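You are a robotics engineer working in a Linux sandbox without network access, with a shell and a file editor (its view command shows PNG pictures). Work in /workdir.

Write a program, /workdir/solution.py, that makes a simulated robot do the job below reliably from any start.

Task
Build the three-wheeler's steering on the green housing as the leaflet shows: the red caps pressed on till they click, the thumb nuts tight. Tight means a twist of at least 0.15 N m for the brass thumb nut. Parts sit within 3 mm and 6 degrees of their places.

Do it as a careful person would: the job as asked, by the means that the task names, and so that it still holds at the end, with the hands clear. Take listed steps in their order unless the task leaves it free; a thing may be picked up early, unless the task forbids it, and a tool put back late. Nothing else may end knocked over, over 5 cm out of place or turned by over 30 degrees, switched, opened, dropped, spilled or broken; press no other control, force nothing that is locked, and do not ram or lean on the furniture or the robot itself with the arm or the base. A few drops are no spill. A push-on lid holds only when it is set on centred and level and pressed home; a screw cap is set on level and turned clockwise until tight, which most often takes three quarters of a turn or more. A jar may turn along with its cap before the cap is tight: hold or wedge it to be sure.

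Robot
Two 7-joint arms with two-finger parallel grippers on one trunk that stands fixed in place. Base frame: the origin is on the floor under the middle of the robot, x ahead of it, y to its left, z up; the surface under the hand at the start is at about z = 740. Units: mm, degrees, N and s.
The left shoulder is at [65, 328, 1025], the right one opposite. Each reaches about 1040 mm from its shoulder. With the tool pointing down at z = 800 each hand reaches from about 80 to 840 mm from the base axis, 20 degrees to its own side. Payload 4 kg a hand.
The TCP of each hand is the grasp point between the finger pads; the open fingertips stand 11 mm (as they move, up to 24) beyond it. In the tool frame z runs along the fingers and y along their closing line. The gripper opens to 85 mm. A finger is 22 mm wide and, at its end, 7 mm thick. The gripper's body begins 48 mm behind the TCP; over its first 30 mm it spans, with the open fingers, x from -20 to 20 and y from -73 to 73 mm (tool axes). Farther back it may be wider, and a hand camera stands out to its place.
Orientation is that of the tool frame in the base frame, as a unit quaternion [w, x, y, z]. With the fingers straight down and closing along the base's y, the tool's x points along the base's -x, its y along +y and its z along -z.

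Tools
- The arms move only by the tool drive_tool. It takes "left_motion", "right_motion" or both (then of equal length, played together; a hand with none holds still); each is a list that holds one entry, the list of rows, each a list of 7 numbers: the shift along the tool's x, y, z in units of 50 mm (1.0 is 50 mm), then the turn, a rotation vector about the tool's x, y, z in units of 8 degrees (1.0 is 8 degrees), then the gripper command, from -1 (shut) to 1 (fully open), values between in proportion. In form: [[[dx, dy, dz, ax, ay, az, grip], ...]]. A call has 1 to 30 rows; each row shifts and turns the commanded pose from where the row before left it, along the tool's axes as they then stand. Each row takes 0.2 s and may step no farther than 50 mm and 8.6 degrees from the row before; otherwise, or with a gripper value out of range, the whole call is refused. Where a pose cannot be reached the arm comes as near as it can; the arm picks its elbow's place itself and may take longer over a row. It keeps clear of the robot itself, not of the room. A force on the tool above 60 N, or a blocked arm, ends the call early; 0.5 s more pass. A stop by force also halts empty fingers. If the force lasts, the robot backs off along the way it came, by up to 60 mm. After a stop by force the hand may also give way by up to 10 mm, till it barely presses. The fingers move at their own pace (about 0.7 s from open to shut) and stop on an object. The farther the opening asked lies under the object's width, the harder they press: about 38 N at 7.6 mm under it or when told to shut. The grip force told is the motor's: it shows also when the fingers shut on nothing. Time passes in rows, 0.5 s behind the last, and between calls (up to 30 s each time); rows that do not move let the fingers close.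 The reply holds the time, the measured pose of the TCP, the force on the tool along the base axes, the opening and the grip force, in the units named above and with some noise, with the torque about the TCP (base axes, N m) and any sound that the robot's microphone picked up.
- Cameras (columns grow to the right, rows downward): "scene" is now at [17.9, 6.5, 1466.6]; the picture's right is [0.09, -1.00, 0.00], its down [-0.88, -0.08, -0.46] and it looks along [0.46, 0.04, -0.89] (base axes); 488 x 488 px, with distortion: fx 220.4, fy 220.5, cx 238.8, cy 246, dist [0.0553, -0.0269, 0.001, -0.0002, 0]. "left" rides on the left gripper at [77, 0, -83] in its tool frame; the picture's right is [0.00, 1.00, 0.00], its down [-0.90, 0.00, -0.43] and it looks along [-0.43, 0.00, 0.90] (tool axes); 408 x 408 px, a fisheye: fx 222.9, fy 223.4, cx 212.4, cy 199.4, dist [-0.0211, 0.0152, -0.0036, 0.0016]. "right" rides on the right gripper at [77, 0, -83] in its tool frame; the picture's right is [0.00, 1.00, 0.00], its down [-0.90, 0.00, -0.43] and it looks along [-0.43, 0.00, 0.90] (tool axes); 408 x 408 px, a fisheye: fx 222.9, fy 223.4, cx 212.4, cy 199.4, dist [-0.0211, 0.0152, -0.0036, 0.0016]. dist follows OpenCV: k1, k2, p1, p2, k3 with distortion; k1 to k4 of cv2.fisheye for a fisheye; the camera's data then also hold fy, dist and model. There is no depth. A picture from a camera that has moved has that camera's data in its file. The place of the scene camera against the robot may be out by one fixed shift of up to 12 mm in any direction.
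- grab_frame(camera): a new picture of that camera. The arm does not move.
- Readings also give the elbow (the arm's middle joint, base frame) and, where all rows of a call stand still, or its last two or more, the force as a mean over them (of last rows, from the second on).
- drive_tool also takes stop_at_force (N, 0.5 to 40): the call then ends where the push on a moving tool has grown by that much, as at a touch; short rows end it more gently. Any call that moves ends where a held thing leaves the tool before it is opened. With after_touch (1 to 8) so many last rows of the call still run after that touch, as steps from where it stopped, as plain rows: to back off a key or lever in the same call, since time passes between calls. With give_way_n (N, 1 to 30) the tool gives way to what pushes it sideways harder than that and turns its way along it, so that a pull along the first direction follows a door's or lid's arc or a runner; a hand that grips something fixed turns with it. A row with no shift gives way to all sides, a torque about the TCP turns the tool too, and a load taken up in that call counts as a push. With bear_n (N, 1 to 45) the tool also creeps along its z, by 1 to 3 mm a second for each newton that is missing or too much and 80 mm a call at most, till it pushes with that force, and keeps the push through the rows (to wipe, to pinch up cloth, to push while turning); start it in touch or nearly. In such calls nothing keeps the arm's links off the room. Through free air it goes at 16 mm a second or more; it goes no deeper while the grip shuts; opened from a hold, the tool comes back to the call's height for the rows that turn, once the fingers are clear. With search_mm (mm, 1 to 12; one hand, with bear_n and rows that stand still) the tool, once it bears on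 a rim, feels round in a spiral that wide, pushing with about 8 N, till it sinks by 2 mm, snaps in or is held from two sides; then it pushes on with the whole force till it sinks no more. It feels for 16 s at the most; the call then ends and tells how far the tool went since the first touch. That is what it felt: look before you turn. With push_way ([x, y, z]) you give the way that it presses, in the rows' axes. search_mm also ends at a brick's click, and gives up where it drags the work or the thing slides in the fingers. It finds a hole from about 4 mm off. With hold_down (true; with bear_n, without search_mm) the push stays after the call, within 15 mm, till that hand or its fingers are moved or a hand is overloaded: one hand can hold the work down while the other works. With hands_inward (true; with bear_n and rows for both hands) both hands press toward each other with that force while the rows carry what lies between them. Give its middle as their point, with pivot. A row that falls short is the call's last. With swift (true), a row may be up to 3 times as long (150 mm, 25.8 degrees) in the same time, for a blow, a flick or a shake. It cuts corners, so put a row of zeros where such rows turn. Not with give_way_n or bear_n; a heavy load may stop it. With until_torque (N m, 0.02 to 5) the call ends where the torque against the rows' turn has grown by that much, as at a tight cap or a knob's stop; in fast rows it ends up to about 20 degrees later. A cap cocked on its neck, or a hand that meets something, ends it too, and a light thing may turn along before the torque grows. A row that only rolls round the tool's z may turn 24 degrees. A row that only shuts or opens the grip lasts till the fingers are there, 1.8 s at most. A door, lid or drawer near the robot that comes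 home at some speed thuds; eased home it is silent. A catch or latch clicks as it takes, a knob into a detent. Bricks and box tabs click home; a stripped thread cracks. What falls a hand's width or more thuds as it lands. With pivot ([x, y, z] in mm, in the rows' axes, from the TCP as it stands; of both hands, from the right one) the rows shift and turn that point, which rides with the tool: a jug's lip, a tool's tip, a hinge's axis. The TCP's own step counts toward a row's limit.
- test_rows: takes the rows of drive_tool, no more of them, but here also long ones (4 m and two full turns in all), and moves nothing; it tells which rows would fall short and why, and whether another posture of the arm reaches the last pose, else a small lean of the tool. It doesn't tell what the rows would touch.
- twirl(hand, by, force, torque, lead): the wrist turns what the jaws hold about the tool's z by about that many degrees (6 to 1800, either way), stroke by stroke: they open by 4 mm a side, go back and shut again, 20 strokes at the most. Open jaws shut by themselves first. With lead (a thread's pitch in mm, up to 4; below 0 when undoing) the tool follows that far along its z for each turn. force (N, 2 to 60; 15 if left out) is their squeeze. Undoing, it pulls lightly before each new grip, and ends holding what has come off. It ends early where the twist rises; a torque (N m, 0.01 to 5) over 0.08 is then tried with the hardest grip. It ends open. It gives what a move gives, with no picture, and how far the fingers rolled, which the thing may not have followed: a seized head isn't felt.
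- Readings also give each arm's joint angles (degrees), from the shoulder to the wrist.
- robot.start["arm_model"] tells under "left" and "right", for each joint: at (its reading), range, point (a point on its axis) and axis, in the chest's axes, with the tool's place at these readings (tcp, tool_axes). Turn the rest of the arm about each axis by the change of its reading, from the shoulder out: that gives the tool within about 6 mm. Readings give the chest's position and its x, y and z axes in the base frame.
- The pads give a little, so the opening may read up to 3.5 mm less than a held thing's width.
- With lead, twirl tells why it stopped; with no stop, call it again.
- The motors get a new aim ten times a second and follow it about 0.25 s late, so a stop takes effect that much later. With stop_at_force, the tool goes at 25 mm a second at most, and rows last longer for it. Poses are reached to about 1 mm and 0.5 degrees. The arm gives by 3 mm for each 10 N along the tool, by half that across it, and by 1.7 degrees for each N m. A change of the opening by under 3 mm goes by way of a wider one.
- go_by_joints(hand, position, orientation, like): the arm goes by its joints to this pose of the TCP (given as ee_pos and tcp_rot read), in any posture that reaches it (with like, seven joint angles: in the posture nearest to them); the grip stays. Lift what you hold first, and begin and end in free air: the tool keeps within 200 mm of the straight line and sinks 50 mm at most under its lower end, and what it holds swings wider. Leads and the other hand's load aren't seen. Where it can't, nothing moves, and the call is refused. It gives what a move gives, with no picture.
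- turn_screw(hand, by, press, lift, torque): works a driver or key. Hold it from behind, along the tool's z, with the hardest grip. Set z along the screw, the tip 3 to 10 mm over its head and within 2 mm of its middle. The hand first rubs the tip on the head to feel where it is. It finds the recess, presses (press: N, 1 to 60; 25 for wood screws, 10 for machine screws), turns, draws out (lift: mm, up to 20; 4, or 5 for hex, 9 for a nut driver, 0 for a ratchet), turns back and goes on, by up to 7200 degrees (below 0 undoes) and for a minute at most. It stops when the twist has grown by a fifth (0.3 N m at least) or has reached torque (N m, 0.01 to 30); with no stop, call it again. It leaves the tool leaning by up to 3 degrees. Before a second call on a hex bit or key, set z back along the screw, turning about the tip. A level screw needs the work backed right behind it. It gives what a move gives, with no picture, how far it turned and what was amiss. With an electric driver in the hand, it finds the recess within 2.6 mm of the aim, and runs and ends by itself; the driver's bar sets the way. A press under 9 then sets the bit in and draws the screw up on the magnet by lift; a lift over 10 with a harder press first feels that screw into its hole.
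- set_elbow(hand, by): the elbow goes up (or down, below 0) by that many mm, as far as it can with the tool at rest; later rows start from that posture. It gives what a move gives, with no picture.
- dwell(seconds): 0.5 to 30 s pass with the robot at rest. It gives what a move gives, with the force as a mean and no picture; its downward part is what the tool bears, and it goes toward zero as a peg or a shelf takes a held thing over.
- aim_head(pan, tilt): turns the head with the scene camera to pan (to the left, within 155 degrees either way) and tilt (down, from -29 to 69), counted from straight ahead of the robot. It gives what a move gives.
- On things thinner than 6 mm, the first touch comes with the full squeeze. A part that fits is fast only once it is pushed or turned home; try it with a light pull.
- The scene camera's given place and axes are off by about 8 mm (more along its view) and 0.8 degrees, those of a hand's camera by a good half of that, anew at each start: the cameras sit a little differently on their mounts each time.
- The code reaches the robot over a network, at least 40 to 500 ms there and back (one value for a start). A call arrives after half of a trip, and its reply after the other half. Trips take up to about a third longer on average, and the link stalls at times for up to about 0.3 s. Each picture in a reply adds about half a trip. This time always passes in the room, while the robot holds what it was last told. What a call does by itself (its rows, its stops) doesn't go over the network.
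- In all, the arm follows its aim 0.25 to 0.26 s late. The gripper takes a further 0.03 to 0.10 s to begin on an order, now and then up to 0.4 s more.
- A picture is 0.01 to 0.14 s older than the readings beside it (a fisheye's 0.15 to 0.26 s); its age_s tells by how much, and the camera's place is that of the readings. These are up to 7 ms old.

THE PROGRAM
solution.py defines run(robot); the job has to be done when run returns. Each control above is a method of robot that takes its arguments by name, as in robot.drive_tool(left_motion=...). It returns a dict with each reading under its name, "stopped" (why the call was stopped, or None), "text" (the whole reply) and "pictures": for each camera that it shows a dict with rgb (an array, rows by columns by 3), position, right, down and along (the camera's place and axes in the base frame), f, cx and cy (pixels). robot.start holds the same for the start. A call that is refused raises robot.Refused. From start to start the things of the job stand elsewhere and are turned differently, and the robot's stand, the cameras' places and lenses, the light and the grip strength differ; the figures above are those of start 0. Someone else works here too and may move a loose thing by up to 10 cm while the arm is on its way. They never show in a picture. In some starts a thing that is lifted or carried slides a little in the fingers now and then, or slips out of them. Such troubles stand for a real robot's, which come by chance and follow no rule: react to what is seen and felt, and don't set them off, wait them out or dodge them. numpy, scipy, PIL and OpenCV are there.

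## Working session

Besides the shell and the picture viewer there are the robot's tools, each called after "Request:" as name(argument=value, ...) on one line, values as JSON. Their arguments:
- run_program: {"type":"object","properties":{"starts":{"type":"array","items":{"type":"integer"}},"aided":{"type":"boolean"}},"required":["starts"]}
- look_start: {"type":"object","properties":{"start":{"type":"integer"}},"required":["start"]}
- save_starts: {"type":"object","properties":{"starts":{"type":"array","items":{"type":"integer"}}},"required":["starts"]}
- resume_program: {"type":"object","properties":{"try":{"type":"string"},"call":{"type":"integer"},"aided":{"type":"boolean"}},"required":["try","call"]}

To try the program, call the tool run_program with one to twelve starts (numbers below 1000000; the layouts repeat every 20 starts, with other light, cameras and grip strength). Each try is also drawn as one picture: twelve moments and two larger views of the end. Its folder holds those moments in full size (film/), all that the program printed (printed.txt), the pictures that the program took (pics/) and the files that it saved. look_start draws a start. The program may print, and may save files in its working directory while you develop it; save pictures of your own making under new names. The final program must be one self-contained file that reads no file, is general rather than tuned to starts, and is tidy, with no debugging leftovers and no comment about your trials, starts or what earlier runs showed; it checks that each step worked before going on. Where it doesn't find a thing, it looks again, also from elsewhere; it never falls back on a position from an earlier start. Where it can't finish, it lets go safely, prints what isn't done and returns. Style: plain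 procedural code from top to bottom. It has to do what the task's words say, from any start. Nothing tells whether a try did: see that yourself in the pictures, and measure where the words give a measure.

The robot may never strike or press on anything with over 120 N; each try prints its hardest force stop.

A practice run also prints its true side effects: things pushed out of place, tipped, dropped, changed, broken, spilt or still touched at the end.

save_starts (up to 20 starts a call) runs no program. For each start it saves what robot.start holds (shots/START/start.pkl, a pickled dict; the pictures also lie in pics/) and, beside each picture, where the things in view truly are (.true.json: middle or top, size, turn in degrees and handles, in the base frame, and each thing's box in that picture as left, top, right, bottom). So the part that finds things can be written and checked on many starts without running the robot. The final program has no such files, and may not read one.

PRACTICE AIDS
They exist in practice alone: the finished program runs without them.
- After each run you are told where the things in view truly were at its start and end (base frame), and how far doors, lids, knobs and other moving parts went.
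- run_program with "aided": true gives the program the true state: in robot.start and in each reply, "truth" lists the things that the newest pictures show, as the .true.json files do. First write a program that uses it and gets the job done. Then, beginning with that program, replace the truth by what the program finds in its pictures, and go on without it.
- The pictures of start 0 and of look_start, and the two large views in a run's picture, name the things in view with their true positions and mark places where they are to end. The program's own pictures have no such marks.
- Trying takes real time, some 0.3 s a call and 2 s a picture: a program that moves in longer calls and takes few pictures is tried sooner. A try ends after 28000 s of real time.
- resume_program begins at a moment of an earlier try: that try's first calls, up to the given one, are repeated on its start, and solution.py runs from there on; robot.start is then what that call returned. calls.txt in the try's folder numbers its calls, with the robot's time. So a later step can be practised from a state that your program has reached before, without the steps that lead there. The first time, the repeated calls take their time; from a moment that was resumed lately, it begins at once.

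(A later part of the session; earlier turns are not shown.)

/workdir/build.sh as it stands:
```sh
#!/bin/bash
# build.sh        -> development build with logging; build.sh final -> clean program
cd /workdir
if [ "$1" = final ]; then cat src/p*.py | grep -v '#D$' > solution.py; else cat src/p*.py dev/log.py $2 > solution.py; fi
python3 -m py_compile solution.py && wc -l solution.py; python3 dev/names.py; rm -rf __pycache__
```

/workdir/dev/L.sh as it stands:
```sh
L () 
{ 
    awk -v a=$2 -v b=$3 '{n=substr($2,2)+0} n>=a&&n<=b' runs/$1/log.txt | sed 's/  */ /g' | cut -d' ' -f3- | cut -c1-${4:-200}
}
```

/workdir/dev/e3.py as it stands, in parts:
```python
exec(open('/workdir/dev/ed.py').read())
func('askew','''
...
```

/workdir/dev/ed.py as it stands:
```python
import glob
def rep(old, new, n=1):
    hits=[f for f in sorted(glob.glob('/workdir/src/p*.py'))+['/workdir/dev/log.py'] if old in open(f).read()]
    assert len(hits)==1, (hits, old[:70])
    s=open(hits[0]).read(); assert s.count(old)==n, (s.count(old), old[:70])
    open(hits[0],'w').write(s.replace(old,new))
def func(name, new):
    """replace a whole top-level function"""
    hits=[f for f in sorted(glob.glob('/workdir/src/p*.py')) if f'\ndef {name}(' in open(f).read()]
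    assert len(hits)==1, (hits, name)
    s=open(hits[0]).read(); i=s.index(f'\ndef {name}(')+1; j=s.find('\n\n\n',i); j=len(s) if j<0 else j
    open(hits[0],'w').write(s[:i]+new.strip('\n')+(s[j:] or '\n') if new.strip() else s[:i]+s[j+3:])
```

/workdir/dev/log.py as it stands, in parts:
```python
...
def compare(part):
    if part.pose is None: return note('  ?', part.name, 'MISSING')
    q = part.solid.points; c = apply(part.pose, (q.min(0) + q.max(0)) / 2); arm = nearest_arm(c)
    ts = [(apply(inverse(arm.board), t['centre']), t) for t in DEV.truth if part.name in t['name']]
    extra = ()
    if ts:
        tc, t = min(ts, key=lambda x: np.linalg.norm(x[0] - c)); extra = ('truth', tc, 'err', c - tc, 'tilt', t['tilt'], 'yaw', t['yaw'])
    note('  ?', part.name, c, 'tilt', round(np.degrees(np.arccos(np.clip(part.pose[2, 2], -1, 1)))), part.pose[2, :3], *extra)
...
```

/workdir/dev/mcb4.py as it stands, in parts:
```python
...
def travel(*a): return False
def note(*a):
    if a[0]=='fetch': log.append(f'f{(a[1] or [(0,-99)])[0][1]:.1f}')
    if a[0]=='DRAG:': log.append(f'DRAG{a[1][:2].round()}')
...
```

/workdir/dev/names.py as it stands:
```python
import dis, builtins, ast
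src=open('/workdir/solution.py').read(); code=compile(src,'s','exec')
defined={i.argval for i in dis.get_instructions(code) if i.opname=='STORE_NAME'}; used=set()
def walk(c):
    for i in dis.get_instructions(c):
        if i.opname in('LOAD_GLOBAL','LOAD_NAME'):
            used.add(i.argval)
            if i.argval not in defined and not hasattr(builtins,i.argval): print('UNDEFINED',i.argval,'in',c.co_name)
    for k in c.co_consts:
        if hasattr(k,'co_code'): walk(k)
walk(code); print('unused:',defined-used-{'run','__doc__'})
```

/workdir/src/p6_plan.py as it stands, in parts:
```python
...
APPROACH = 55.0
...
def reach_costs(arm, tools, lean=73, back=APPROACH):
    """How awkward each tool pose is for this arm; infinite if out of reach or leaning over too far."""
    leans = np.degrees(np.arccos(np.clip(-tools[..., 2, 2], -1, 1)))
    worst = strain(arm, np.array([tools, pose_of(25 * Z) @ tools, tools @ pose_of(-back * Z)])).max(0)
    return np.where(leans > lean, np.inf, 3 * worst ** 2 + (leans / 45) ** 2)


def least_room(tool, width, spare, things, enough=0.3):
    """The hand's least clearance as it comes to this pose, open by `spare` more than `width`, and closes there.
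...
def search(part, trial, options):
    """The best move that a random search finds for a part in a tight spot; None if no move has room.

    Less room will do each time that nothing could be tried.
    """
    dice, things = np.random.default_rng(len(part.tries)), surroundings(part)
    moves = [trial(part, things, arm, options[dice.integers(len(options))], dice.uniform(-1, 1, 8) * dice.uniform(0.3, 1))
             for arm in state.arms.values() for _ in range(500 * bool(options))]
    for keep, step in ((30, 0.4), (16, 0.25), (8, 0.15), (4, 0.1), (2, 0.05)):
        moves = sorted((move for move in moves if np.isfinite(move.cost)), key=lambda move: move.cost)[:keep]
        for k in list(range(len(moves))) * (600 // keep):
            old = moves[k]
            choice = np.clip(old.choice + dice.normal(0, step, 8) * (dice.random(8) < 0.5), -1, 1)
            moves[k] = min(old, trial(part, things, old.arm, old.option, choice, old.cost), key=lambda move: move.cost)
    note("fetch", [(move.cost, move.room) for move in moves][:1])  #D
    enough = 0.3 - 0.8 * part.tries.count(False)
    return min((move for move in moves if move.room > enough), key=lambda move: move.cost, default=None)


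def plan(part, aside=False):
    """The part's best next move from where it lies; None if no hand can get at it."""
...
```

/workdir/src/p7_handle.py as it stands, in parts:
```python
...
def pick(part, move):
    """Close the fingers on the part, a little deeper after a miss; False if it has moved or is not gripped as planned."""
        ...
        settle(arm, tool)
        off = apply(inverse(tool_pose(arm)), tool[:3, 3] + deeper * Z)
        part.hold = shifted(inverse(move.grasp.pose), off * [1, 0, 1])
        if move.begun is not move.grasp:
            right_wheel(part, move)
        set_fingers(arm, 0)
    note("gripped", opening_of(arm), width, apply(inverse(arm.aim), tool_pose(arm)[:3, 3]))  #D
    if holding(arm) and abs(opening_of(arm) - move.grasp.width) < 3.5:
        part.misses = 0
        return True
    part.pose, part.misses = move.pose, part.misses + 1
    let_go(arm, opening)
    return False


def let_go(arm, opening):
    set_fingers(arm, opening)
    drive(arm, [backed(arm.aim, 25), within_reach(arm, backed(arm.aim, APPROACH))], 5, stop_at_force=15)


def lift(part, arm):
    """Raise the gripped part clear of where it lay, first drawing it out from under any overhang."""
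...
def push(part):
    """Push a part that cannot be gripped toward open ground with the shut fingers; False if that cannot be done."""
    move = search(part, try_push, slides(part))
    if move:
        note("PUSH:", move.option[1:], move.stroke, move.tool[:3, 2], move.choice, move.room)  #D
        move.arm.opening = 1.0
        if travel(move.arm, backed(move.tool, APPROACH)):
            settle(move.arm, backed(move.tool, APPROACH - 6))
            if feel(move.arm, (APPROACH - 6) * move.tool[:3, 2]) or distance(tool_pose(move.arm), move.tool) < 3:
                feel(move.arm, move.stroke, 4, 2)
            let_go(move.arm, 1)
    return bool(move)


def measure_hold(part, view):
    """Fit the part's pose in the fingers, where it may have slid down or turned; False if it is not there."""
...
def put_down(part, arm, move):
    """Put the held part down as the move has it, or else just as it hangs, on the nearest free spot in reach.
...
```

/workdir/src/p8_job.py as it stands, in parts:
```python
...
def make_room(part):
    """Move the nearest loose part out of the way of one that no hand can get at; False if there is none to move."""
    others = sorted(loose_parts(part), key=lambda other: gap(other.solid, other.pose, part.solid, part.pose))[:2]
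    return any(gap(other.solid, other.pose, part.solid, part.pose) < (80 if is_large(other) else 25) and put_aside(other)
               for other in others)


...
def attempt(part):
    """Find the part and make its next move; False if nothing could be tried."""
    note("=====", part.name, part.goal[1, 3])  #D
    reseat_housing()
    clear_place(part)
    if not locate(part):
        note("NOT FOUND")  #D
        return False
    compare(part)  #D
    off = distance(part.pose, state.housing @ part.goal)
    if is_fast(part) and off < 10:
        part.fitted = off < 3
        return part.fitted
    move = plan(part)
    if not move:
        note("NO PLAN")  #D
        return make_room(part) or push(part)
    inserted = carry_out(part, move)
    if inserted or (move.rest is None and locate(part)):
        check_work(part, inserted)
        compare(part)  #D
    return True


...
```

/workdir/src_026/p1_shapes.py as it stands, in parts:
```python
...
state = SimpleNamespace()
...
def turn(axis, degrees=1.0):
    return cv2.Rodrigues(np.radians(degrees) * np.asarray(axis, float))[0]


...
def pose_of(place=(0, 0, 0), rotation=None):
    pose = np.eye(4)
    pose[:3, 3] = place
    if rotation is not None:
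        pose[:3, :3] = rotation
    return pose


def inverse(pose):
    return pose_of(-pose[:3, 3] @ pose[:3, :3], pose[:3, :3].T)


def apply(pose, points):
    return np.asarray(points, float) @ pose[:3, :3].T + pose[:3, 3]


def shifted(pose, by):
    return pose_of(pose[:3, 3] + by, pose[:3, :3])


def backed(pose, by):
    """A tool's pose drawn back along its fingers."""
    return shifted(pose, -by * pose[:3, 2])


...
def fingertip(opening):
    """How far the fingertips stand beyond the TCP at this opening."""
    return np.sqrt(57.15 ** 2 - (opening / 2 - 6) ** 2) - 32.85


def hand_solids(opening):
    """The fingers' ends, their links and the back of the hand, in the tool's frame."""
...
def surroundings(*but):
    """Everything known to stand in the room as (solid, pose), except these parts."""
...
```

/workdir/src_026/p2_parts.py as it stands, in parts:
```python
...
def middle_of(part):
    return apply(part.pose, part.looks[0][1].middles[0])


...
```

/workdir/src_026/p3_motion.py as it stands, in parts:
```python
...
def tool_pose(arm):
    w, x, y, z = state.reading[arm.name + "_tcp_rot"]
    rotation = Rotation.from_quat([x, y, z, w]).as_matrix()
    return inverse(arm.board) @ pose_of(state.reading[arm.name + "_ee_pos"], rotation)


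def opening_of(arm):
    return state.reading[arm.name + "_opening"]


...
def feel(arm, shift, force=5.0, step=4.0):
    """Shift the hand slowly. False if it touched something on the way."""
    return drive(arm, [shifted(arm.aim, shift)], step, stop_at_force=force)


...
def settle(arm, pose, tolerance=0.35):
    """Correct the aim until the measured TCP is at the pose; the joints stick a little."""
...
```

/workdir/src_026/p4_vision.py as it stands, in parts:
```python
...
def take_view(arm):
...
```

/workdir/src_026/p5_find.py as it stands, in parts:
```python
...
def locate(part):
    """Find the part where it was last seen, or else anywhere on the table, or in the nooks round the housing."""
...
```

```bash
cd /workdir && cat src/p3_motion.py
```

```text
# ---------------------------------------------------------------- the arms

def make_arm(name, side):
    """Work out the arm's measures by turning the maker's model to its zero posture."""
    model = state.robot.start["arm_model"][name]
    moved, points, axes = pose_of(state.robot.start["chest position"]), [], []
    for at, point, axis in zip(model["at"], model["point"], model["axis"]):
        points.append(apply(moved, point))
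        axes.append(moved[:3, :3] @ axis)
        moved = moved @ turned_about(np.eye(4), np.array(point), turn(unit(axis), -at))
    heights = [points[1][2], points[3][2], points[5][2], apply(moved, model["tcp"])[2]]
    arm = SimpleNamespace(name=name, side=side, shoulder=np.array([*points[0][:2], heights[0]]),
                          links=np.diff(heights), signs=np.sign(np.sum(axes, axis=1)),
                          board=np.eye(4), opening=85.0, lens=None, lens_turn=np.eye(3), tint=np.ones(3))
    arm.aim = tool_pose(arm)
    arm.home = pose_of([340, 340 * side, 1000], turn(Z, -130 * side) @ turn(Y, 180))
    return arm


def tool_pose(arm):
    w, x, y, z = state.reading[arm.name + "_tcp_rot"]
    rotation = Rotation.from_quat([x, y, z, w]).as_matrix()
    return inverse(arm.board) @ pose_of(state.reading[arm.name + "_ee_pos"], rotation)


def opening_of(arm):
    return state.reading[arm.name + "_opening"]


def joints_of(arm):
    return np.array(state.reading[arm.name + "_joint angles"]) * arm.signs


def set_board(arm, board):
    """Take `board`, a pose in the present frame, as the board's frame from now on."""
    arm.board = arm.board @ board
    arm.aim, arm.home = inverse(board) @ arm.aim, inverse(board) @ arm.home


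def wrist_from_shoulder(arm, poses):
    return poses[..., :3, 3] - poses[..., :3, 2] * arm.links[2] - apply(inverse(arm.board), arm.shoulder)


def joints_for(arm, poses):
    """The joint angles that reach a pose, or each of many, with the elbow straight up."""
    upper, fore, _ = arm.links
    wrist = wrist_from_shoulder(arm, poses) @ arm.board[:3, :3].T
    span = np.clip(np.linalg.norm(wrist, axis=-1), 150, upper + fore - 0.1)
    swing = np.arctan2(wrist[..., 1], wrist[..., 0])
    lean = np.arccos(unit(wrist)[..., 2]) - np.arccos((upper ** 2 + span ** 2 - fore ** 2) / (2 * upper * span))
    bend = np.arccos((span ** 2 - upper ** 2 - fore ** 2) / (2 * upper * fore))
    hinge = np.stack([-np.sin(swing), np.cos(swing), 0 * swing], -1)
    forearm = np.stack([np.cos(swing) * np.sin(lean + bend), np.sin(swing) * np.sin(lean + bend), np.cos(lean + bend)], -1)
    m = np.stack([np.cross(hinge, forearm), hinge, forearm], -2) @ arm.board[:3, :3] @ poses[..., :3, :3]
    return np.degrees([swing, lean, 0 * swing, bend, np.arctan2(m[..., 1, 2], m[..., 0, 2]),
                       np.arccos(np.clip(m[..., 2, 2], -1, 1)), np.arctan2(-m[..., 2, 1], m[..., 2, 0])])


def pose_for(arm, joints):
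    pose = pose_of(arm.shoulder)
    for joint, axis, length in zip(joints, (Z, Y) * 4, (0, 0, arm.links[0], 0, arm.links[1], 0, arm.links[2])):
        pose = pose @ pose_of(length * Z, turn(axis, joint))
    return inverse(arm.board) @ pose @ pose_of(rotation=turn(Z, 180))


def strain(arm, poses):
    """0 for a pose in easy reach, up to 1 near the limits, infinite beyond them.

    The limits are those of the joints, and the room left to the trunk, the other arm and the wall.
    """
    q = joints_for(arm, poses)
    room = [q[3] - 13, 138 - q[3], 115 - abs(q[4]), q[5] - 14, 112 - q[5], (158 - abs(q[6])) / 2]
    for behind in (0, arm.links[2]):
        place = poses[..., :3, 3] - behind * poses[..., :3, 2]
        x, y, _ = np.moveaxis(apply(arm.board, place), -1, 0)
        room += [(arm.side * y + 70 + 0.8 * np.maximum(x - 340, 0)) / 6, (x - 170) / 3]
    room = np.min(room + [WALL_Y - 80 - place[..., 1]], axis=0)
    return np.where(room < 0, np.inf, np.clip(1 - room / 18, 0, 1))


def within_reach(arm, pose):
    """The pose, drawn level toward the shoulder as far as the arm's length asks."""
    wrist = wrist_from_shoulder(arm, pose)
    level = np.sqrt(max((arm.links[0] + arm.links[1] - 8) ** 2 - wrist[2] ** 2, 1))
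    return shifted(pose, -unit(wrist * [1, 1, 0]) * max(0, np.hypot(*wrist[:2]) - level))


def nearest_arm(place):
    return min(state.arms.values(), key=lambda arm: np.linalg.norm(apply(arm.board, place) - arm.shoulder))


def drive(arm, poses, step=45.0, pause=0, openings=None, **options):
    """Move through these poses in straight lines. False if the robot stopped on the way."""
    rows, aims = [], [arm.aim]
    for pose, opening in zip(poses, openings or [arm.opening] * len(poses)):
        start = aims[-1]
        shift, roll = pose[:3, 3] - start[:3, 3], turn_vector(start[:3, :3].T @ pose[:3, :3])
        count = int(max(np.linalg.norm(shift) / step, np.linalg.norm(roll) / 8.4)) + 1
        for _ in range(count):
            move = shift @ aims[-1][:3, :3] / count
            rows.append([*move / 50, *roll / count / 8, np.clip(opening / 42.5 - 1, -1, 1)])
            aims.append(aims[-1] @ pose_of(move, turn(roll / count)))
        arm.opening = opening
    rows += [[0] * 6 + rows[-1][6:]] * pause
    aims += aims[-1:] * pause
    for first in range(0, len(rows), 30):
        motion = {arm.name + "_motion": [np.array(rows[first:first + 30], float).tolist()]}
        state.reading = state.robot.drive_tool(**motion, **options)
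        state.sounds += [line for line in state.reading["text"].splitlines() if line.startswith("heard")]
        arm.aim, now = aims[min(first + 30, len(rows))], tool_pose(arm)
        if "lies on the row's line" in (state.reading["stopped"] or ""):
            way = unit(arm.aim[:3, 3] - aims[first][:3, 3])
            arm.aim = shifted(arm.aim, way * (way @ (now[:3, 3] - arm.aim[:3, 3])))
        astray = distance(arm.aim, now) > 9 or angle(arm.aim, now) > 3
        if astray and not options and not state.reading["stopped"]: note("ASTRAY:", delta(np.eye(4), arm.aim, now), len(rows), joints_of(arm), state.reading["text"].splitlines()[0][:200])  #D
        if astray or distance(aims[0], now) > 60 or "bear_n" in options or "measured one" in (state.reading["stopped"] or ""):
            arm.aim = now
        if astray or state.reading["stopped"]:
            return False
    return True


def set_fingers(arm, opening):
    drive(arm, [arm.aim], openings=[float(np.clip(opening, 0, 85))])


def feel(arm, shift, force=5.0, step=4.0):
    """Shift the hand slowly. False if it touched something on the way."""
    return drive(arm, [shifted(arm.aim, shift)], step, stop_at_force=force)


def press(arm, force, depth=0, **options):
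    """Bear straight down with this force, long enough to sink by this depth."""
    drive(arm, [arm.aim], pause=2 + int(depth / 2), bear_n=force, push_way=(-arm.aim[2, :3]).tolist(), **options)


def settle(arm, pose, tolerance=0.35):
    """Correct the aim until the measured TCP is at the pose; the joints stick a little."""
    for _ in range(5):
        now = tool_pose(arm)
        error = pose[:3, 3] - now[:3, 3]
        if np.hypot(*error[:2]) < tolerance and abs(error[2]) < tolerance + 0.3 and angle(pose, now) < 0.5:
            return
        gain = 1.0 if np.linalg.norm(error) > 1.5 else 0.7
        roll = turn_vector(pose[:3, :3] @ now[:3, :3].T) * (angle(pose, now) > 0.4)
        if not drive(arm, [pose_of(arm.aim[:3, 3] + gain * error, turn(roll) @ arm.aim[:3, :3])], 5, stop_at_force=8):
            return


def set_posture(arm, pose):
    """Go to a pose in free air by the joints, ending with the elbow straight up."""
    target = arm.board @ pose
    x, y, z, w = Rotation.from_matrix(target[:3, :3]).as_quat().tolist()
    try:
        state.reading = state.robot.go_by_joints(
            hand=arm.name, position=target[:3, 3].tolist(), orientation=[w, x, y, z],
            like=(joints_for(arm, pose) * arm.signs).tolist())
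    except state.robot.Refused:
        return False
    arrived = distance(tool_pose(arm), pose) < 3
    arm.aim = pose if arrived else tool_pose(arm)
    return arrived


def elbow_room(arm):
    return WALL_Y - apply(inverse(arm.board), state.reading[arm.name + "_elbow"])[1]


def raise_elbow(arm):
    """The elbow drifts sideways as the hand turns; bring it back up, and sooner if it nears the wall."""
    if elbow_room(arm) < 135 and joints_of(arm)[2] < -8:
        note("tuck", elbow_room(arm), joints_of(arm)[2])  #D
        if set_posture(arm, arm.aim):
            note("tucked", elbow_room(arm), joints_of(arm)[2])  #D
            return
    elif abs(joints_of(arm)[2]) < 25:
        return
    state.reading = state.robot.set_elbow(hand=arm.name, by=300)
    drive(arm, [arm.aim], pause=2)
    note("elbow", joints_of(arm)[2], elbow_room(arm))  #D


def follow(arm, way, step, **options):
    """Drive along a way through free air, in stages so short that the elbow cannot drift into the wall.

    False if the robot stops, or if the wrist has swung through its straight posture.
    """
    while way and joints_of(arm)[5] > 0:
        count = max(int((elbow_room(arm) - 75) / 15), 3)
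        if not drive(arm, way[:count], step, pause=2, **options):
            return False
        raise_elbow(arm)
        way = way[count:]
    return joints_of(arm)[5] > 0


def swing(arm, start, end):
    """Poses along an even turn of the joints, never sinking below the straight line."""
    q0, q1 = joints_for(arm, start), joints_for(arm, end)
    count = int(max(np.abs(q1 - q0).max() / 7.5, distance(start, end) / 40)) + 1
    path = []
    for share in np.arange(1, count) / count:
        pose = pose_for(arm, q0 + share * (q1 - q0))
        pose[2, 3] = start[2, 3] + share * (end[2, 3] - start[2, 3])
        path.append(within_reach(arm, pose))
    return path + [end]


def holding(arm):
    return arm.opening == 0 and opening_of(arm) > 2.5


def travel(arm, goal, held=None):
    """Bring the hand, and the part it holds, to a pose in free air by the lowest clear way."""
    other = state.arms[-arm.side]
    if goal is not arm.home and distance(other.aim, other.home) > 30:
        travel(other, other.home)
    things = surroundings(held)
    load = [(solid, np.eye(4)) for solid in hand_solids(max(arm.opening, opening_of(arm)))]
    load += [(held.solid, held.hold)] if held else []
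    best = None
    for height, corner in product((TABLE_Z, 40, 70, 100, 130, 160, 200, 240), ((400, 600), (140, 480), (60, 420))):
        lifted = [within_reach(arm, shifted(pose, max(0, height - pose[2, 3]) * Z)) for pose in (arm.aim, goal)]
        ends = [shifted(pose, [*np.minimum(corner - pose[:2, 3], 0), 0]) for pose in lifted]
        path = [lifted[0], ends[0], *swing(arm, *ends), lifted[1]]
        room = min(clearance(solid, pose @ at, things, (after @ at - pose @ at)[:3, 3])
                   for pose, after in zip(path, path[1:]) for solid, at in load)
        if best is None or room > best[0] + 1:
            best = room, [arm.aim, *path, goal]
        if room > 13:
            break
    if best[0] < 8: note("TIGHT:", best[0], arm.aim[:3, 3], goal[:3, 3])  #D
    way = [pose for before, pose in zip(best[1], best[1][1:]) if not np.allclose(before, pose, atol=1e-3)]
    if follow(arm, way or [goal], 30 if held else 45, **({"stop_at_force": 10} if best[0] < 3 else {})):
        return True
    note("TRAVEL FAILED", goal[:3, 3], goal[:3, 2], distance(goal, tool_pose(arm)), angle(goal, tool_pose(arm)), joints_of(arm), joints_for(arm, goal))  #D
    if held and not holding(arm):
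        return False
    feel(arm, within_reach(arm, shifted(arm.aim, max(0, 170 - arm.aim[2, 3]) * Z))[:3, 3] - arm.aim[:3, 3], 15)
    above = within_reach(arm, shifted(goal, max(0, 170 - goal[2, 3]) * Z))
    return set_posture(arm, above) and drive(arm, [goal], 30, pause=2)
```

```bash
cd /workdir && cat > dev/t_push.py <<'EOF'

def build():
    rng = np.random.default_rng(int(np.sum(state.robot.start['pictures']['scene']['rgb'])))
    part = state.parts[2]
    if not locate(part): return
    move = plan(part, True); arm = move.arm; s = arm.side
    if not (pick(part, move) and lift(part, arm)): return
    measure_hold(part, take_view(arm))
    things = surroundings(part)
    for _ in range(900):
        q = pose_of([20, s * 300, -32], turn(Z, rng.uniform(0, 360))) @ part.turns[rng.integers(8)]
        tool = q @ inverse(part.hold)
        if reach_costs(arm, tool) < 3 and least_room(tool, opening_of(arm), 9, things) > 1: break
    else: return note("no place")
    put_down(part, arm, SimpleNamespace(rest=q, turn=np.eye(4)))
    for lean, roll, high in ((50, 90, 2), (50, 0, 2), (50, 90, 5), (50, 0, 5), (0, 0, 3)):
        if not locate(part): return
        compare(part)
        x, y, z = middle_of(part)
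        ways = []
        for r in (roll, roll + 180):
            tool = backed(pose_of([x, y + s * 28, -30], turn(Z, s * 90) @ turn(Y, lean) @ turn(Z, r) @ turn(Y, 180)), fingertip(2))
            tool = shifted(tool, (-40 + high - apply(tool, hand_solids(2)[0].points)[:, 2].min()) * Z)
            ways.append((reach_costs(arm, tool) + 100 * (least_room(tool, 2, 0, surroundings(part), -1) < -1), tool))
        cost, tool = min(ways, key=lambda w: w[0])
        note("TEST:", lean, roll, high, cost)
        if cost > 50: continue
        arm.opening = 1.0
        if travel(arm, backed(tool, APPROACH)):
            settle(arm, backed(tool, APPROACH - 6))
            feel(arm, (APPROACH - 6) * tool[:3, 2])
            note("at", tool_pose(arm)[:3, 3] - tool[:3, 3], state.reading[arm.name + "_ft_force"], state.reading["stopped"])
            for k in range(3):
                feel(arm, -s * (25 if k == 0 else 8) * Y, 4, 2)
                note("pushed", tool_pose(arm)[:3, 3] - tool[:3, 3], state.reading[arm.name + "_ft_force"], state.reading[arm.name + "_opening"], state.reading["stopped"])
            take_view(arm)
            let_go(arm, 1)
    if locate(part): compare(part)
EOF
./build.sh dev dev/t_push.py
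```

```text
2220 solution.py
unused: {'copy', 'os'}
```

Request:
run_program(starts=[123,127], aided=true)

```text
start 123: the program ran to its end; ended at 164 s after 71 calls; force stops 0; side effects: none; picture: runs/029_start123/film.png
truly, at the start (base frame, mm): white nylon bush middle [516.0, 281.0, 762.0], turned -90.0 degrees; pink wheel knuckle middle [742.0, 431.0, 777.0], turned -180.0 degrees; yellow return block middle [672.0, 143.0, 760.0], turned 32.0 degrees; white nylon bush middle [516.0, -109.0, 762.0], turned -90.0 degrees; pink wheel knuckle middle [658.0, -205.0, 782.0], turned -62.0 degrees; yellow return block middle [658.0, 23.0, 760.0], turned -99.0 degrees; silver track rod middle [726.0, 191.0, 772.0], turned -90.0 degrees; blue clamp plate middle [726.0, -19.0, 766.0], turned -90.0 degrees; orange reflector middle [478.0, 110.0, 766.0], turned -92.0 degrees; red push-on cap middle [516.0, 341.0, 766.0], turned 90.0 degrees; brass thumb nut middle [516.0, 401.0, 766.0], turned 90.0 degrees; red push-on cap middle [516.0, -169.0, 766.0], turned 90.0 degrees; brass thumb nut middle [516.0, -229.0, 766.0], turned 90.0 degrees; green steering housing middle [587.0, 86.0, 811.0], turned -90.0 degrees; steering board middle [616.0, 86.0, 776.0], turned -90.0 degrees; teal t-shirt middle [726.0, -438.0, 775.0], its own corners (two of the hem, then the upper outer ends) [[731.0, -357.0, 742.0], [749.0, -433.0, 741.0], [628.0, -454.0, 741.0], [799.0, -377.0, 743.0]], the middle of its top edge [674.0, -530.0, 742.0], 17% lying open
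truly, at the end (base frame, mm): white nylon bush middle [516.0, 281.0, 762.0], turned -90.0 degrees; pink wheel knuckle middle [742.0, 431.0, 777.0], turned -180.0 degrees; yellow return block middle [672.0, 143.0, 760.0], turned 32.0 degrees; white nylon bush middle [516.0, -109.0, 762.0], turned -90.0 degrees; pink wheel knuckle middle [658.0, -205.0, 782.0], turned -62.0 degrees; yellow return block middle [659.0, 24.0, 760.0], turned -99.0 degrees; silver track rod middle [726.0, 191.0, 772.0], turned -90.0 degrees; blue clamp plate middle [726.0, -19.0, 766.0], turned -90.0 degrees; orange reflector middle [478.0, 110.0, 766.0], turned -92.0 degrees; red push-on cap middle [516.0, 341.0, 766.0], turned 90.0 degrees; brass thumb nut middle [516.0, 401.0, 766.0], turned 90.0 degrees; red push-on cap middle [516.0, -169.0, 766.0], turned 90.0 degrees; brass thumb nut middle [516.0, -229.0, 766.0], turned 90.0 degrees; green steering housing middle [587.0, 86.0, 811.0], turned -90.0 degrees; red towel middle [425.0, -659.0, 759.0], its own corners [[329.0, -710.0, 758.0], [354.0, -578.0, 743.0], [364.0, -581.0, 758.0], [449.0, -730.0, 781.0]], 29% lying open; steering board middle [616.0, 86.0, 776.0], turned -90.0 degrees
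Not fitted: reflector, block, block, bush, bush, knuckle, knuckle, rod, cap, cap, plate, nut, nut

start 127: the program ran to its end; ended at 373 s after 179 calls; force stops 0; side effects: none; picture: runs/029_start127/film.png
truly, at the start (base frame, mm): white nylon bush middle [516.0, 231.0, 762.0], turned -90.0 degrees; pink wheel knuckle middle [629.0, 496.0, 770.0], turned 145.0 degrees; yellow return block middle [707.0, 255.0, 760.0], turned 13.0 degrees; white nylon bush middle [516.0, -159.0, 762.0], turned -90.0 degrees; pink wheel knuckle middle [711.0, -316.0, 782.0], turned 73.0 degrees; yellow return block middle [637.0, -137.0, 760.0], turned -45.0 degrees; silver track rod middle [726.0, 141.0, 772.0], turned -90.0 degrees; blue clamp plate middle [726.0, -69.0, 766.0], turned -90.0 degrees; orange reflector middle [428.0, -280.0, 754.0], turned 7.0 degrees; red push-on cap middle [516.0, 291.0, 766.0], turned 90.0 degrees; brass thumb nut middle [516.0, 351.0, 766.0], turned 90.0 degrees; red push-on cap middle [516.0, -219.0, 766.0], turned 90.0 degrees; brass thumb nut middle [516.0, -279.0, 766.0], turned 90.0 degrees; green steering housing middle [587.0, 36.0, 811.0], turned -90.0 degrees; steering board middle [616.0, 36.0, 776.0], turned -90.0 degrees
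truly, at the end (base frame, mm): white nylon bush middle [516.0, 231.0, 762.0], turned -90.0 degrees; pink wheel knuckle middle [629.0, 496.0, 770.0], turned 145.0 degrees; yellow return block middle [707.0, 255.0, 760.0], turned 13.0 degrees; white nylon bush middle [516.0, -159.0, 762.0], turned -90.0 degrees; pink wheel knuckle middle [711.0, -315.0, 782.0], turned 71.0 degrees; yellow return block middle [607.0, -130.0, 760.0], turned -90.0 degrees; silver track rod middle [726.0, 141.0, 772.0], turned -90.0 degrees; blue clamp plate middle [726.0, -69.0, 766.0], turned -90.0 degrees; orange reflector middle [428.0, -280.0, 754.0], turned 7.0 degrees; red push-on cap middle [516.0, 291.0, 766.0], turned 90.0 degrees; brass thumb nut middle [516.0, 351.0, 766.0], turned 90.0 degrees; red push-on cap middle [516.0, -219.0, 766.0], turned 90.0 degrees; brass thumb nut middle [516.0, -279.0, 766.0], turned 90.0 degrees; green steering housing middle [587.0, 36.0, 811.0], turned -90.0 degrees
Not fitted: reflector, block, block, bush, bush, knuckle, knuckle, rod, cap, cap, plate, nut, nut
```

```bash
cd /workdir && source dev/L.sh; L 029_start123 50 200 220; echo; L 029_start127 50 200 260 | grep -v -E "^ ?(examined|fit)"
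```

```text
#56 examined block [ 71.4 -63. -31.7] True
#60 recheck 0.92 29.19 [0.1 0.1 0. ]
#64 gripped 16.10 16 [ 0.2 0.4 -0.8]
#66 hold 0.87 29.37 [ 0.5 0.6 0. -0. -0.2 0.2] slid 0.97 30.53 [ 0.2 0.5 0.5 -0.1 -1.5 0.5]
#66 intool block [ 5.5 0.2 24.6] err [0.2 0.4 0. ] tilt 0 1
#66 no place
#71 END cpu 11.70

#51 board [586. 36.1 791.9] [ 0. 0. -0.] [ 2.8 -34.7 -109.8] [ 0.5 -0.2 0.2] [1. 1.1 1.2]
#51 ? reflector [-158.2 -315.8 -38.5] tilt 0 [ 0. -0. 1.] truth [-157.8 -316.2 -37.9] err [-0.3 0.4 -0.6] tilt 0 yaw 7.00
#51 ? block [121.4 218.8 -33.1] tilt 0 [-0. -0. 1.] truth [121.8 218.7 -31.5] err [-0.4 0.1 -1.6] tilt 0 yaw 13.00
#51 ? block [ 50.3 -173. -32.8] tilt 0 [ 0. -0. 1.] truth [ 51.1 -173.1 -31.9] err [-0.8 0.1 -0.9] tilt 0 yaw -45.00
#51 ? bush [-70.5 195.4 -30.7] tilt 0 [ 0. -0. 1.] truth [-69.3 195.4 -29.5] err [-1.2 -0. -1.1] tilt 0 yaw -90.00
#51 ? bush [ -70.5 -195. -29.4] tilt 0 [0. 0. 1.] truth [ -69.9 -195.2 -29.9] err [-0.6 0.2 0.5] tilt 0 yaw -90.00
#51 ? knuckle [ 44.5 459.7 -23.7] tilt 37 [0.1 0.6 0.8] truth [ 44.7 460. -21.5] err [-0.1 -0.3 -2.2] tilt 36 yaw 145.00
#51 ? knuckle [ 125.6 -352. -11.3] tilt 35 [ 0.1 -0.6 0.8] truth [ 125.2 -352.1 -9.9] err [ 0.4 0. -1.4] tilt 35 yaw 73.00
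#51 ? rod [140.3 105. -20.3] tilt 0 [ 0. -0. 1.] truth [140.3 104.6 -19.5] err [-0.1 0.4 -0.8] tilt 0 yaw -90.00
#51 ? cap [-69.8 255.2 -27. ] tilt 0 [-0. -0. 1.] truth [-69.1 255.4 -25.5] err [-0.7 -0.2 -1.5] tilt 0 yaw 90.00
#51 ? cap [ -70.2 -255.2 -26.5] tilt 0 [0. 0. 1.] truth [ -69.9 -255.2 -25.9] err [-0.3 0. -0.6] tilt 0 yaw 90.00
#51 ? plate [ 139.4 -104.9 -26.1] tilt 0 [-0. 0. 1.] truth [ 140. -105. -25.9] err [-0.6 0.2 -0.2] tilt 0 yaw -90.00
#51 ? nut [-70.1 314.9 -25.3] tilt 0 [-0. -0. 1.] truth [-68.9 315.4 -25.5] err [-1.2 -0.5 0.2] tilt 0 yaw 90.00
#51 ? nut [ -70.3 -313.8 -24. ] tilt 0 [-0. 0. 1.] truth [ -69.8 -315.2 -25.9] err [-0.5 1.3 1.9] tilt 0 yaw 90.00
#57 examined block [ 50.3 -173. -32.8] True
#59 recheck 0.96 30.79 [ 0.3 -0.1 0. ]
#67 gripped 25.70 26 [-0.3 -1.5 -0.5]
#69 hold 0.95 31.95 [ 0.2 0.7 -0. 0.1 0.3 -0.1] slid 0.95 31.98 [ 0.1 0.7 0.1 0.2 1.4 -0.2]
#69 intool block [ 0.6 -0.3 24. ] err [-0.5 1. -0. ] tilt 0 0
#71 set down [ 20.6 -298.2 -32. ] -0.07
#79 examined block [ 20.6 -298.2 -32. ] True
#79 ? block [ 20.2 -298.6 -32. ] tilt 0 [-0. -0. 1.] truth [ 20.2 -298.1 -31.9] err [ 0. -0.4 -0.1] tilt 0 yaw -104.00
#79 TEST: 50 90 2 1.23
#82 at [-0.4 0.2 -0.9] [-0.1, 0.0, 0.2] None
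#83 pushed [-1.3 24.8 -1.6] [-0.3, -0.8, 0.5] 0.00 None
#84 pushed [ 0.8 32.3 -1.3] [0.0, -0.2, -0.5] 0.00 None
#85 pushed [-0.7 40.6 -1.9] [-0.5, 0.0, 0.7] 0.00 None
#94 examined block [ 20.2 -298.6 -32. ] True
#94 ? block [ 19.4 -271. -32. ] tilt 0 [-0. -0. 1.] truth [ 19.1 -270.1 -31.9] err [ 0.2 -0.9 -0.1] tilt 0 yaw -90.00
#94 TEST: 50 0 2 1.23
#101 at [-0.2 1.3 -1.7] [-0.3, 0.2, -0.1] None
#102 pushed [-0.1 19.1 -0.1] [0.0, -0.9, 1.2] 0.10 stopped in row 12 (right hand): the force on the tool changed by as much as was asked; the commanded pose now lies on the row's line, as far along as the tool got
#103 pushed [ 0.4 26. 0.3] [0.2, -1.9, 3.1] 0.10 None
#104 pushed [ 1.1 32.7 0.4] [-0.6, -1.9, 2.7] 0.10 None
#113 examined block [ 19.4 -271. -32. ] True
#113 ? block [ 20.2 -250.6 -32. ] tilt 0 [0. 0. 1.] truth [ 20.1 -250.1 -31.9] err [ 0.1 -0.5 -0.1] tilt 0 yaw -90.00
#113 TEST: 50 90 5 1.51
#121 at [1.6 0.2 1.5] [-0.1, -0.4, 0.6] None
#122 pushed [ 0.7 25.5 -0.1] [-1.1, 0.5, -0.7] 0.10 None
#123 pushed [ 0.6 34. 0.1] [0.5, -0.7, -1.2] 0.10 None
#124 pushed [-0.2 41.2 0.1] [-0.8, -0.7, -0.6] 0.10 None
#133 examined block [ 20.2 -250.6 -32. ] True
#133 ? block [ 20.6 -222. -32. ] tilt 0 [-0. 0. 1.] truth [ 20.1 -221.1 -31.9] err [ 0.5 -0.9 -0.1] tilt 0 yaw -90.00
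#133 TEST: 50 0 5 1.23
#138 at [-0.2 1.5 0.4] [0.0, -0.1, -0.4] None
#139 pushed [ 0.8 19.5 0.6] [-0.7, 0.0, 1.2] 0.00 stopped in row 12 (right hand): the force on the tool changed by as much as was asked; the commanded pose now lies on the row's line, as far along as the tool got
#140 pushed [ 0.9 26.3 0.4] [-0.7, -1.1, 2.7] 0.00 None
#141 pushed [-0.1 33.8 0.8] [0.7, -1.5, 2.4] 0.00 None
#150 examined block [ 20.6 -222. -32. ] True
#150 ? block [ 20.1 -203.3 -32. ] tilt 0 [-0. -0. 1.] truth [ 20.1 -203.1 -31.9] err [-0. -0.2 -0.1] tilt 0 yaw -90.00
#150 TEST: 0 0 3 0.00
#153 elbow 9.90 927.37
#159 at [ 0.5 -0.6 -0.5] [0.8, -0.1, -0.8] None
#160 pushed [-0.7 24.7 -0.1] [-0.2, -0.3, 0.1] 0.00 None
#161 pushed [-0.6 33.4 0.2] [0.0, -0.8, -0.7] 0.00 None
#162 pushed [-0.2 41.2 -0.2] [-0.3, 0.2, -0.2] 0.00 None
#177 examined block [ 21.1 -166.4 -32. ] True
#177 examined block [ 20.1 -203.3 -32. ] True
#177 ? block [ 20.8 -166.4 -32. ] tilt 0 [-0. 0. 1.] truth [ 21.1 -166.1 -31.9] err [-0.3 -0.3 -0.1] tilt 0 yaw -90.00
#179 END cpu 14.05
```

```bash
cd /workdir && grep -n "misses" src/*.py && python3 - <<'EOF'
exec(open('dev/ed.py').read())
rep("feel(move.arm, move.stroke, 4, 2)", "feel(move.arm, move.stroke, 12, 2)")
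rep("    enough = 0.3 - 0.8 * part.tries.count(False)\n", "    enough = 0.3 - 0.8 * min(part.stuck, 2)\n")
rep("    Less room will do each time that nothing could be tried.\n", "    A little less room will do each time that the part has been found stuck there.\n")
rep("        part.misses = 0\n        return True", "        part.misses = part.stuck = 0\n        return True")
rep("        return make_room(part) or push(part)\n", "        part.stuck += 1\n        return make_room(part) or push(part)\n")
EOF
cat src/p2_parts.py
```

```text
src/p2_parts.py:65:                           pose=None, hold=None, misses=0, tries=[], fast=False, fitted=False)
src/p5_find.py:48:                misses = np.linalg.norm(np.einsum("nij,nj->ni", across, points - place), axis=1)
src/p5_find.py:49:                votes = weights / (1 + (misses / near / scale) ** 6)
src/p5_find.py:52:            tries.append((votes.sum(), place, misses < max(near, misses[weights > 0].min() + 1)))
src/p5_find.py:216:        views.append(look(arm, place, 200 if is_large(part) else 165, heading + 25 * part.misses, pitch, screens(part), views))
src/p7_handle.py:35:    deeper = 1.2 * (part.misses % 3)
src/p7_handle.py:47:        part.misses = 0
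src/p7_handle.py:49:    part.pose, part.misses = move.pose, part.misses + 1
# ---------------------------------------------------------------- the parts

def new_grasp(pose, width, cost, kind="plain"):
    """A grasp, as the tool's pose in the part's frame, the width gripped and how little it is liked."""
    return SimpleNamespace(pose=pose, width=width, cost=cost, kind=kind)


def grasps_at(tip, approach, closing, width, cost=0.0, kind="plain"):
    """The two grasps, camera to either side, that put the middle of the fingertips at this point."""
    place = np.asarray(tip, float) - approach * fingertip(width)
    return [new_grasp(pose_of(place, np.array([np.cross(y, approach), y, approach]).T), width, cost, kind)
            for y in (closing, -closing)]


def leaning_grasps(closing, width, floors, leans, slides=(0,), inset=4.0, cost=0.0):
    """Grasps from above, leaning about the closing line, whose pads reach down to one of the floors."""
    grasps = []
    for lean in sorted({s * lean for lean in leans for s in SIDES}):
        approach, across = turn(closing, lean) @ -Z, np.cross(closing, Z)
        edge = 11 * np.sign(lean) * turn(closing, lean) @ across
        corner = np.sign(lean) * np.interp(abs(lean), (0, 15, 45), (11, inset, 0)) * across
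        for rank, floor in enumerate(floors):
            for slide in slides:
                grasps += grasps_at(corner + floor * Z + slide * across - edge, approach, closing, width,
                                    cost + abs(lean) / 30 + 0.4 * rank + abs(slide) / 8)
    return grasps


def lying_grasps(up, closing, width, floor, leans=(0, 15), at=0):
    """Grasps from above, centred `at` along the part's axis, for a part that lies with this direction up."""
    frame = pose_of(at * Z, up_turn(up).T)
    return [new_grasp(frame @ grasp.pose, width, grasp.cost + 2)
            for grasp in leaning_grasps(up_turn(up) @ closing, width, (floor,), leans)]


def toppled_grasps(radius, height, waist, corners):
    """Grasps for a round part that lies on its side or on its head; `waist` is the middle of its widest piece.

    Those at 45 degrees turn it over by a quarter; their pads reach out to `corners`, given as (x, z).
    """
    grasps = (lying_grasps(X, Y, 2 * radius, -5.5, at=waist) + lying_grasps(X, Z, height, -3, (0,))
              + lying_grasps(-Z, Y, 2 * radius, 1 - height / 2))
    for x, z in corners:
        approach = unit([1, 0, np.sign(z)])
        grasps += grasps_at([x, 0, z] - 11 * approach, approach, Y, 2 * radius, 1.5)
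    return grasps


def clear_of(solid, grasps):
    """The grasps whose open hand does not touch the part itself."""
    return [grasp for grasp in grasps
            if all(gap(piece, grasp.pose, solid, np.eye(4)) > 1 for piece in hand_solids(grasp.width + 10))]


def new_part(name, looks, solid, goal, entry, grasps, rests, turns, lean, short=0, stands=None):
    """A part, as its colours with their outlines, its bulk and its place on the housing.

    It begins to go in `entry` above that place, held at most `lean` from the vertical, and is
    let go `short` of it. `rests` are its directions that can point up when it lies loose, `stands`
    those when it is put down, each with the risk that it topples. `turns` leave it the same.
    """
    return SimpleNamespace(name=name, looks=looks, solid=solid, goal=pose_of(goal), entry=entry, lean=lean, short=short,
                           grasps=clear_of(solid, grasps), rests=rests, stands=stands or [(up, 0) for up in rests],
                           turns=np.array([pose_of(rotation=r) for r in turns]),
                           pose=None, hold=None, misses=0, tries=[], fast=False, fitted=False)


HALF_TURNS = [np.eye(3), turn(Z, 180), turn(X, 180), turn(Y, 180)]
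SPINS = [turn(Z, a) for a in range(0, 360, 15)]
DEEP_GRIP = 12
ROD_ON_SIDE = 106


def reflector():
    grasps = (leaning_grasps(Y, 40, (0.5, 4), (0, 15, 30), inset=6)
              + leaning_grasps(X, 7, (0.5, 4), (0, 15, 30, 45), (0, 10, -10), 9, cost=0.3)
              + lying_grasps(X, Y, 40, -2.7) + lying_grasps(X, Z, 28, -2.7, (0, 15, 30))
              + lying_grasps(Y, X, 7, 0, (0, 30)) + lying_grasps(Y, Z, 28, 0, (0, 30)))
    for height in (6, 9):
        approach = unit([1, 0, -1])
        grasps += grasps_at([2.5, 0, height] - 11 * unit([1, 0, 1]), approach, Y, 40, 5)
    return new_part("reflector", [("orange", solid_of(bevelled(3.35, 19.6, 13.8)))],
                    solid_of(box(-3.5, 3.5, -20, 20, -14, 14)), (-77.7, 0, 14), 12, grasps, (Z, X, Y), HALF_TURNS, 35)


def block(side):
    grasps = (leaning_grasps(Y, 26, (0.5,), (0, 15, 30, 45), (0, 5, -5), 7)
              + leaning_grasps(X, 16, (0.5,), (0, 15, 30, 45), (0, 5, -5, 10.5, -10.5), 9) + lying_grasps(Y, X, 16, 0))
    return new_part("block", [("yellow", solid_of(bevelled(7.75, 12.7, 7.75)))],
                    solid_of(box(-8, 8, -13, 13, -8, 8)), (-50, 18 * side, 8), 7, grasps, (Z, Y),
                    [turn(Y, a) @ half for a in (0, 90) for half in HALF_TURNS], 47)


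def bush(side):
    grasps = leaning_grasps(Y, 20.5, (-7, -1.2), (0, 15, 45), inset=3) + grasps_at(3 * X, X, Z, 4, 4)
    return new_part("bush", [("silver", solid_of(cylinder(0, 0, 10.2, -1.9, 1.9)))],
                    solid_of(cylinder(0, 0, 10.3, -2, 2, 12)), (0, 68 * side, 2), 42, grasps, (Z, X),
                    [flip @ spin for flip in HALF_TURNS[::2] for spin in SPINS], 20, 6)


def knuckle(side):
    wheel = tyre(48 * side, 12)
    body = [cylinder(0, 0, 10.7, 0.2, 23.8), cylinder(0, 12, 6.8, 8 * side, 38 * side, 16)[:, [0, 2, 1]],
            np.vstack([cylinder(-50.2, 0, 6.7, 6.8, 13.9), box(-9, -8, -6.7, 6.7, 6.8, 13.9)])]
    pin = cylinder(-50, 0, 3, 14, 28, 12)
    grasps = []
    for around in range(0, 360, 15):
        outward, sideways = turn(Y, around) @ Z, turn(Z, around) @ X
        for radius, cost, kind in ((DEEP_GRIP, 0, "deep"), (22, 0.5, "plain")):
            grasps += grasps_at([0, 48 * side, 12] + radius * outward, -outward, Y, 24, cost, kind)
        if sideways[1] * side < -0.1:
            grasps += grasps_at(12 * Z - 9 * sideways, -sideways, Z, 24, 2)
            for x, y in ((-29, 0), (-19, -2 * side)):
                grasps += grasps_at([x, y, 10.3] - 5 * sideways, -sideways, Z, 7, 2)
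    rests = [unit(up) * [1, side, 1] for up in ([0, 57, 82], [-58, 57, 58], [-78, 63, 0], [-58, 57, -58], [0, 57, -82], -Y)]
    return new_part("knuckle", [("pink", solid_of(wheel)), ("black", solid_of(*body)), ("silver", solid_of(pin))],
                    solid_of(wheel[::2], *body, pin), (0, 68 * side, 4), 38, grasps, rests, [np.eye(3)], 62,
                    stands=[(up, 0) for up in rests] + [([-1, 0.5 * side, 0], 5), ([-1, 0.2 * side, 0], 10)])


def rod():
    tongue = np.vstack([box(-6, 6, -4, 4, -12, 0), box(-6, 6, -2.7, 2.7, -14.8, 0)])
    lumps = [box(-6.7, 6.7, -62, 62, 0, 5), box(-4.6, 4.6, -13.8, 13.8, 5, 20), tongue,
             cylinder(0, 68, 9, -0.2, 5.2), cylinder(0, -68, 9, -0.2, 5.2)]
    grasps = (leaning_grasps(X, 10, (7,), (0, 15, 30, 45), inset=9, cost=8)
              + leaning_grasps(Y, 28, (7, 10), (0, 15, 30, 45), inset=5))
    for lean, x, z, width in ((45, 4.6, 9.2, 28), (50, 4.2, 10.4, 28), (55, 3.9, 10.4, 28),
                              (90, -0.8, 17.5, 28), (105, -2.8, 20.5, 28), (135, -1, -9.5, 8)):
        for s in SIDES:
            grasps += grasps_at([x * s, 0, z], turn(Y, lean * s) @ -Z, Y, width, 3)
    on_side = turn(Y, ROD_ON_SIDE) @ Z
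    stands = [([0, 0.195, 1], 0), (on_side, 0), ([1, 0, 0.03], 8), ([0, 0.23, -1], 0)]
    return new_part("rod", [("silver", solid_of(*lumps))], solid_of(*lumps), (-50, 0, 18), 15, grasps,
                    (Z, X, on_side, -Z), HALF_TURNS[:2], 47, stands=stands)


def cap(side):
    grasps = leaning_grasps(Y, 15, (-4, -2), (0, 15, 45)) + toppled_grasps(7.5, 12, 0, ((6.3, -9.5), (10.8, 5)))
    return new_part("cap", [("red", solid_of(cylinder(0, 0, 7.2, -5.9, 5)))],
                    solid_of(cylinder(0, 0, 7.4, -6, 6, 12)), (-50, 68 * side, 29), 10, grasps, (Z, X, -Z), SPINS, 7)


def plate():
    grasps = leaning_grasps(X, 32, (-8, -2.8), (0, 15, 30, 45), inset=10)
    grasps += leaning_grasps(X, 32, (-7.5, -2.8), (0, 15, 30), (20, -20), 10, cost=8)
    return new_part("plate", [("blue", solid_of(bevelled(15.8, 81.7, 4.2)))],
                    solid_of(box(-16, 16, -82, 82, -4, 4)), (0, 0, 32.7), 18.5, grasps, (Z, X), HALF_TURNS, 47)


def nut(side):
    lumps = [cylinder(0, 0, 12.2, -2.2, 6.3), cylinder(0, 0, 7, -6.3, -2.2)]
    grasps = leaning_grasps(Y, 24, (-5,), (0, 15, 45)) + toppled_grasps(12, 12.6, 2, ((11, -7), (13.5, 5.3)))
    return new_part("nut", [("brass", solid_of(*lumps))], solid_of(*lumps), (0, 32 * side, 43), 10.5, grasps,
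                    (Z, X, -Z), SPINS, 7, 6)


def leaflet_order():
    return [reflector(), *map(block, SIDES), *map(bush, SIDES), *map(knuckle, SIDES), rod(),
            *map(cap, SIDES), plate(), *map(nut, SIDES)]


def named(name):
    return [part for part in state.parts if part.name == name]


def is_large(part):
    return np.ptp(part.solid.points) > 60


def middle_of(part):
    return apply(part.pose, part.looks[0][1].middles[0])


def radius_of(part):
    return np.linalg.norm(part.solid.points - part.looks[0][1].middles[0], axis=1).max()


def lowest(part, pose):
    return apply(pose, part.solid.points)[:, 2].min()


def ground(place):
    """The height of what would bear a small thing at this place."""
    top = TABLE_Z
    for bounds in np.vstack([BOARD.bounds, DECK.bounds]):
        height = bounds[BEARINGS[:, 2].argmax()]
        if height < place[2] + 12 and (BEARINGS @ [place[0], place[1], height - 1] <= bounds).all():
            top = max(top, height)
    return top
```

```bash
cd /workdir && python3 - <<'EOF'
exec(open('dev/ed.py').read())
rep("misses=0, tries=[]", "misses=0, stuck=0, tries=[]")
EOF
./build.sh && rm -rf src_030 && cp -r src src_030
```

```text
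2183 solution.py
unused: {'os', 'copy'}
```

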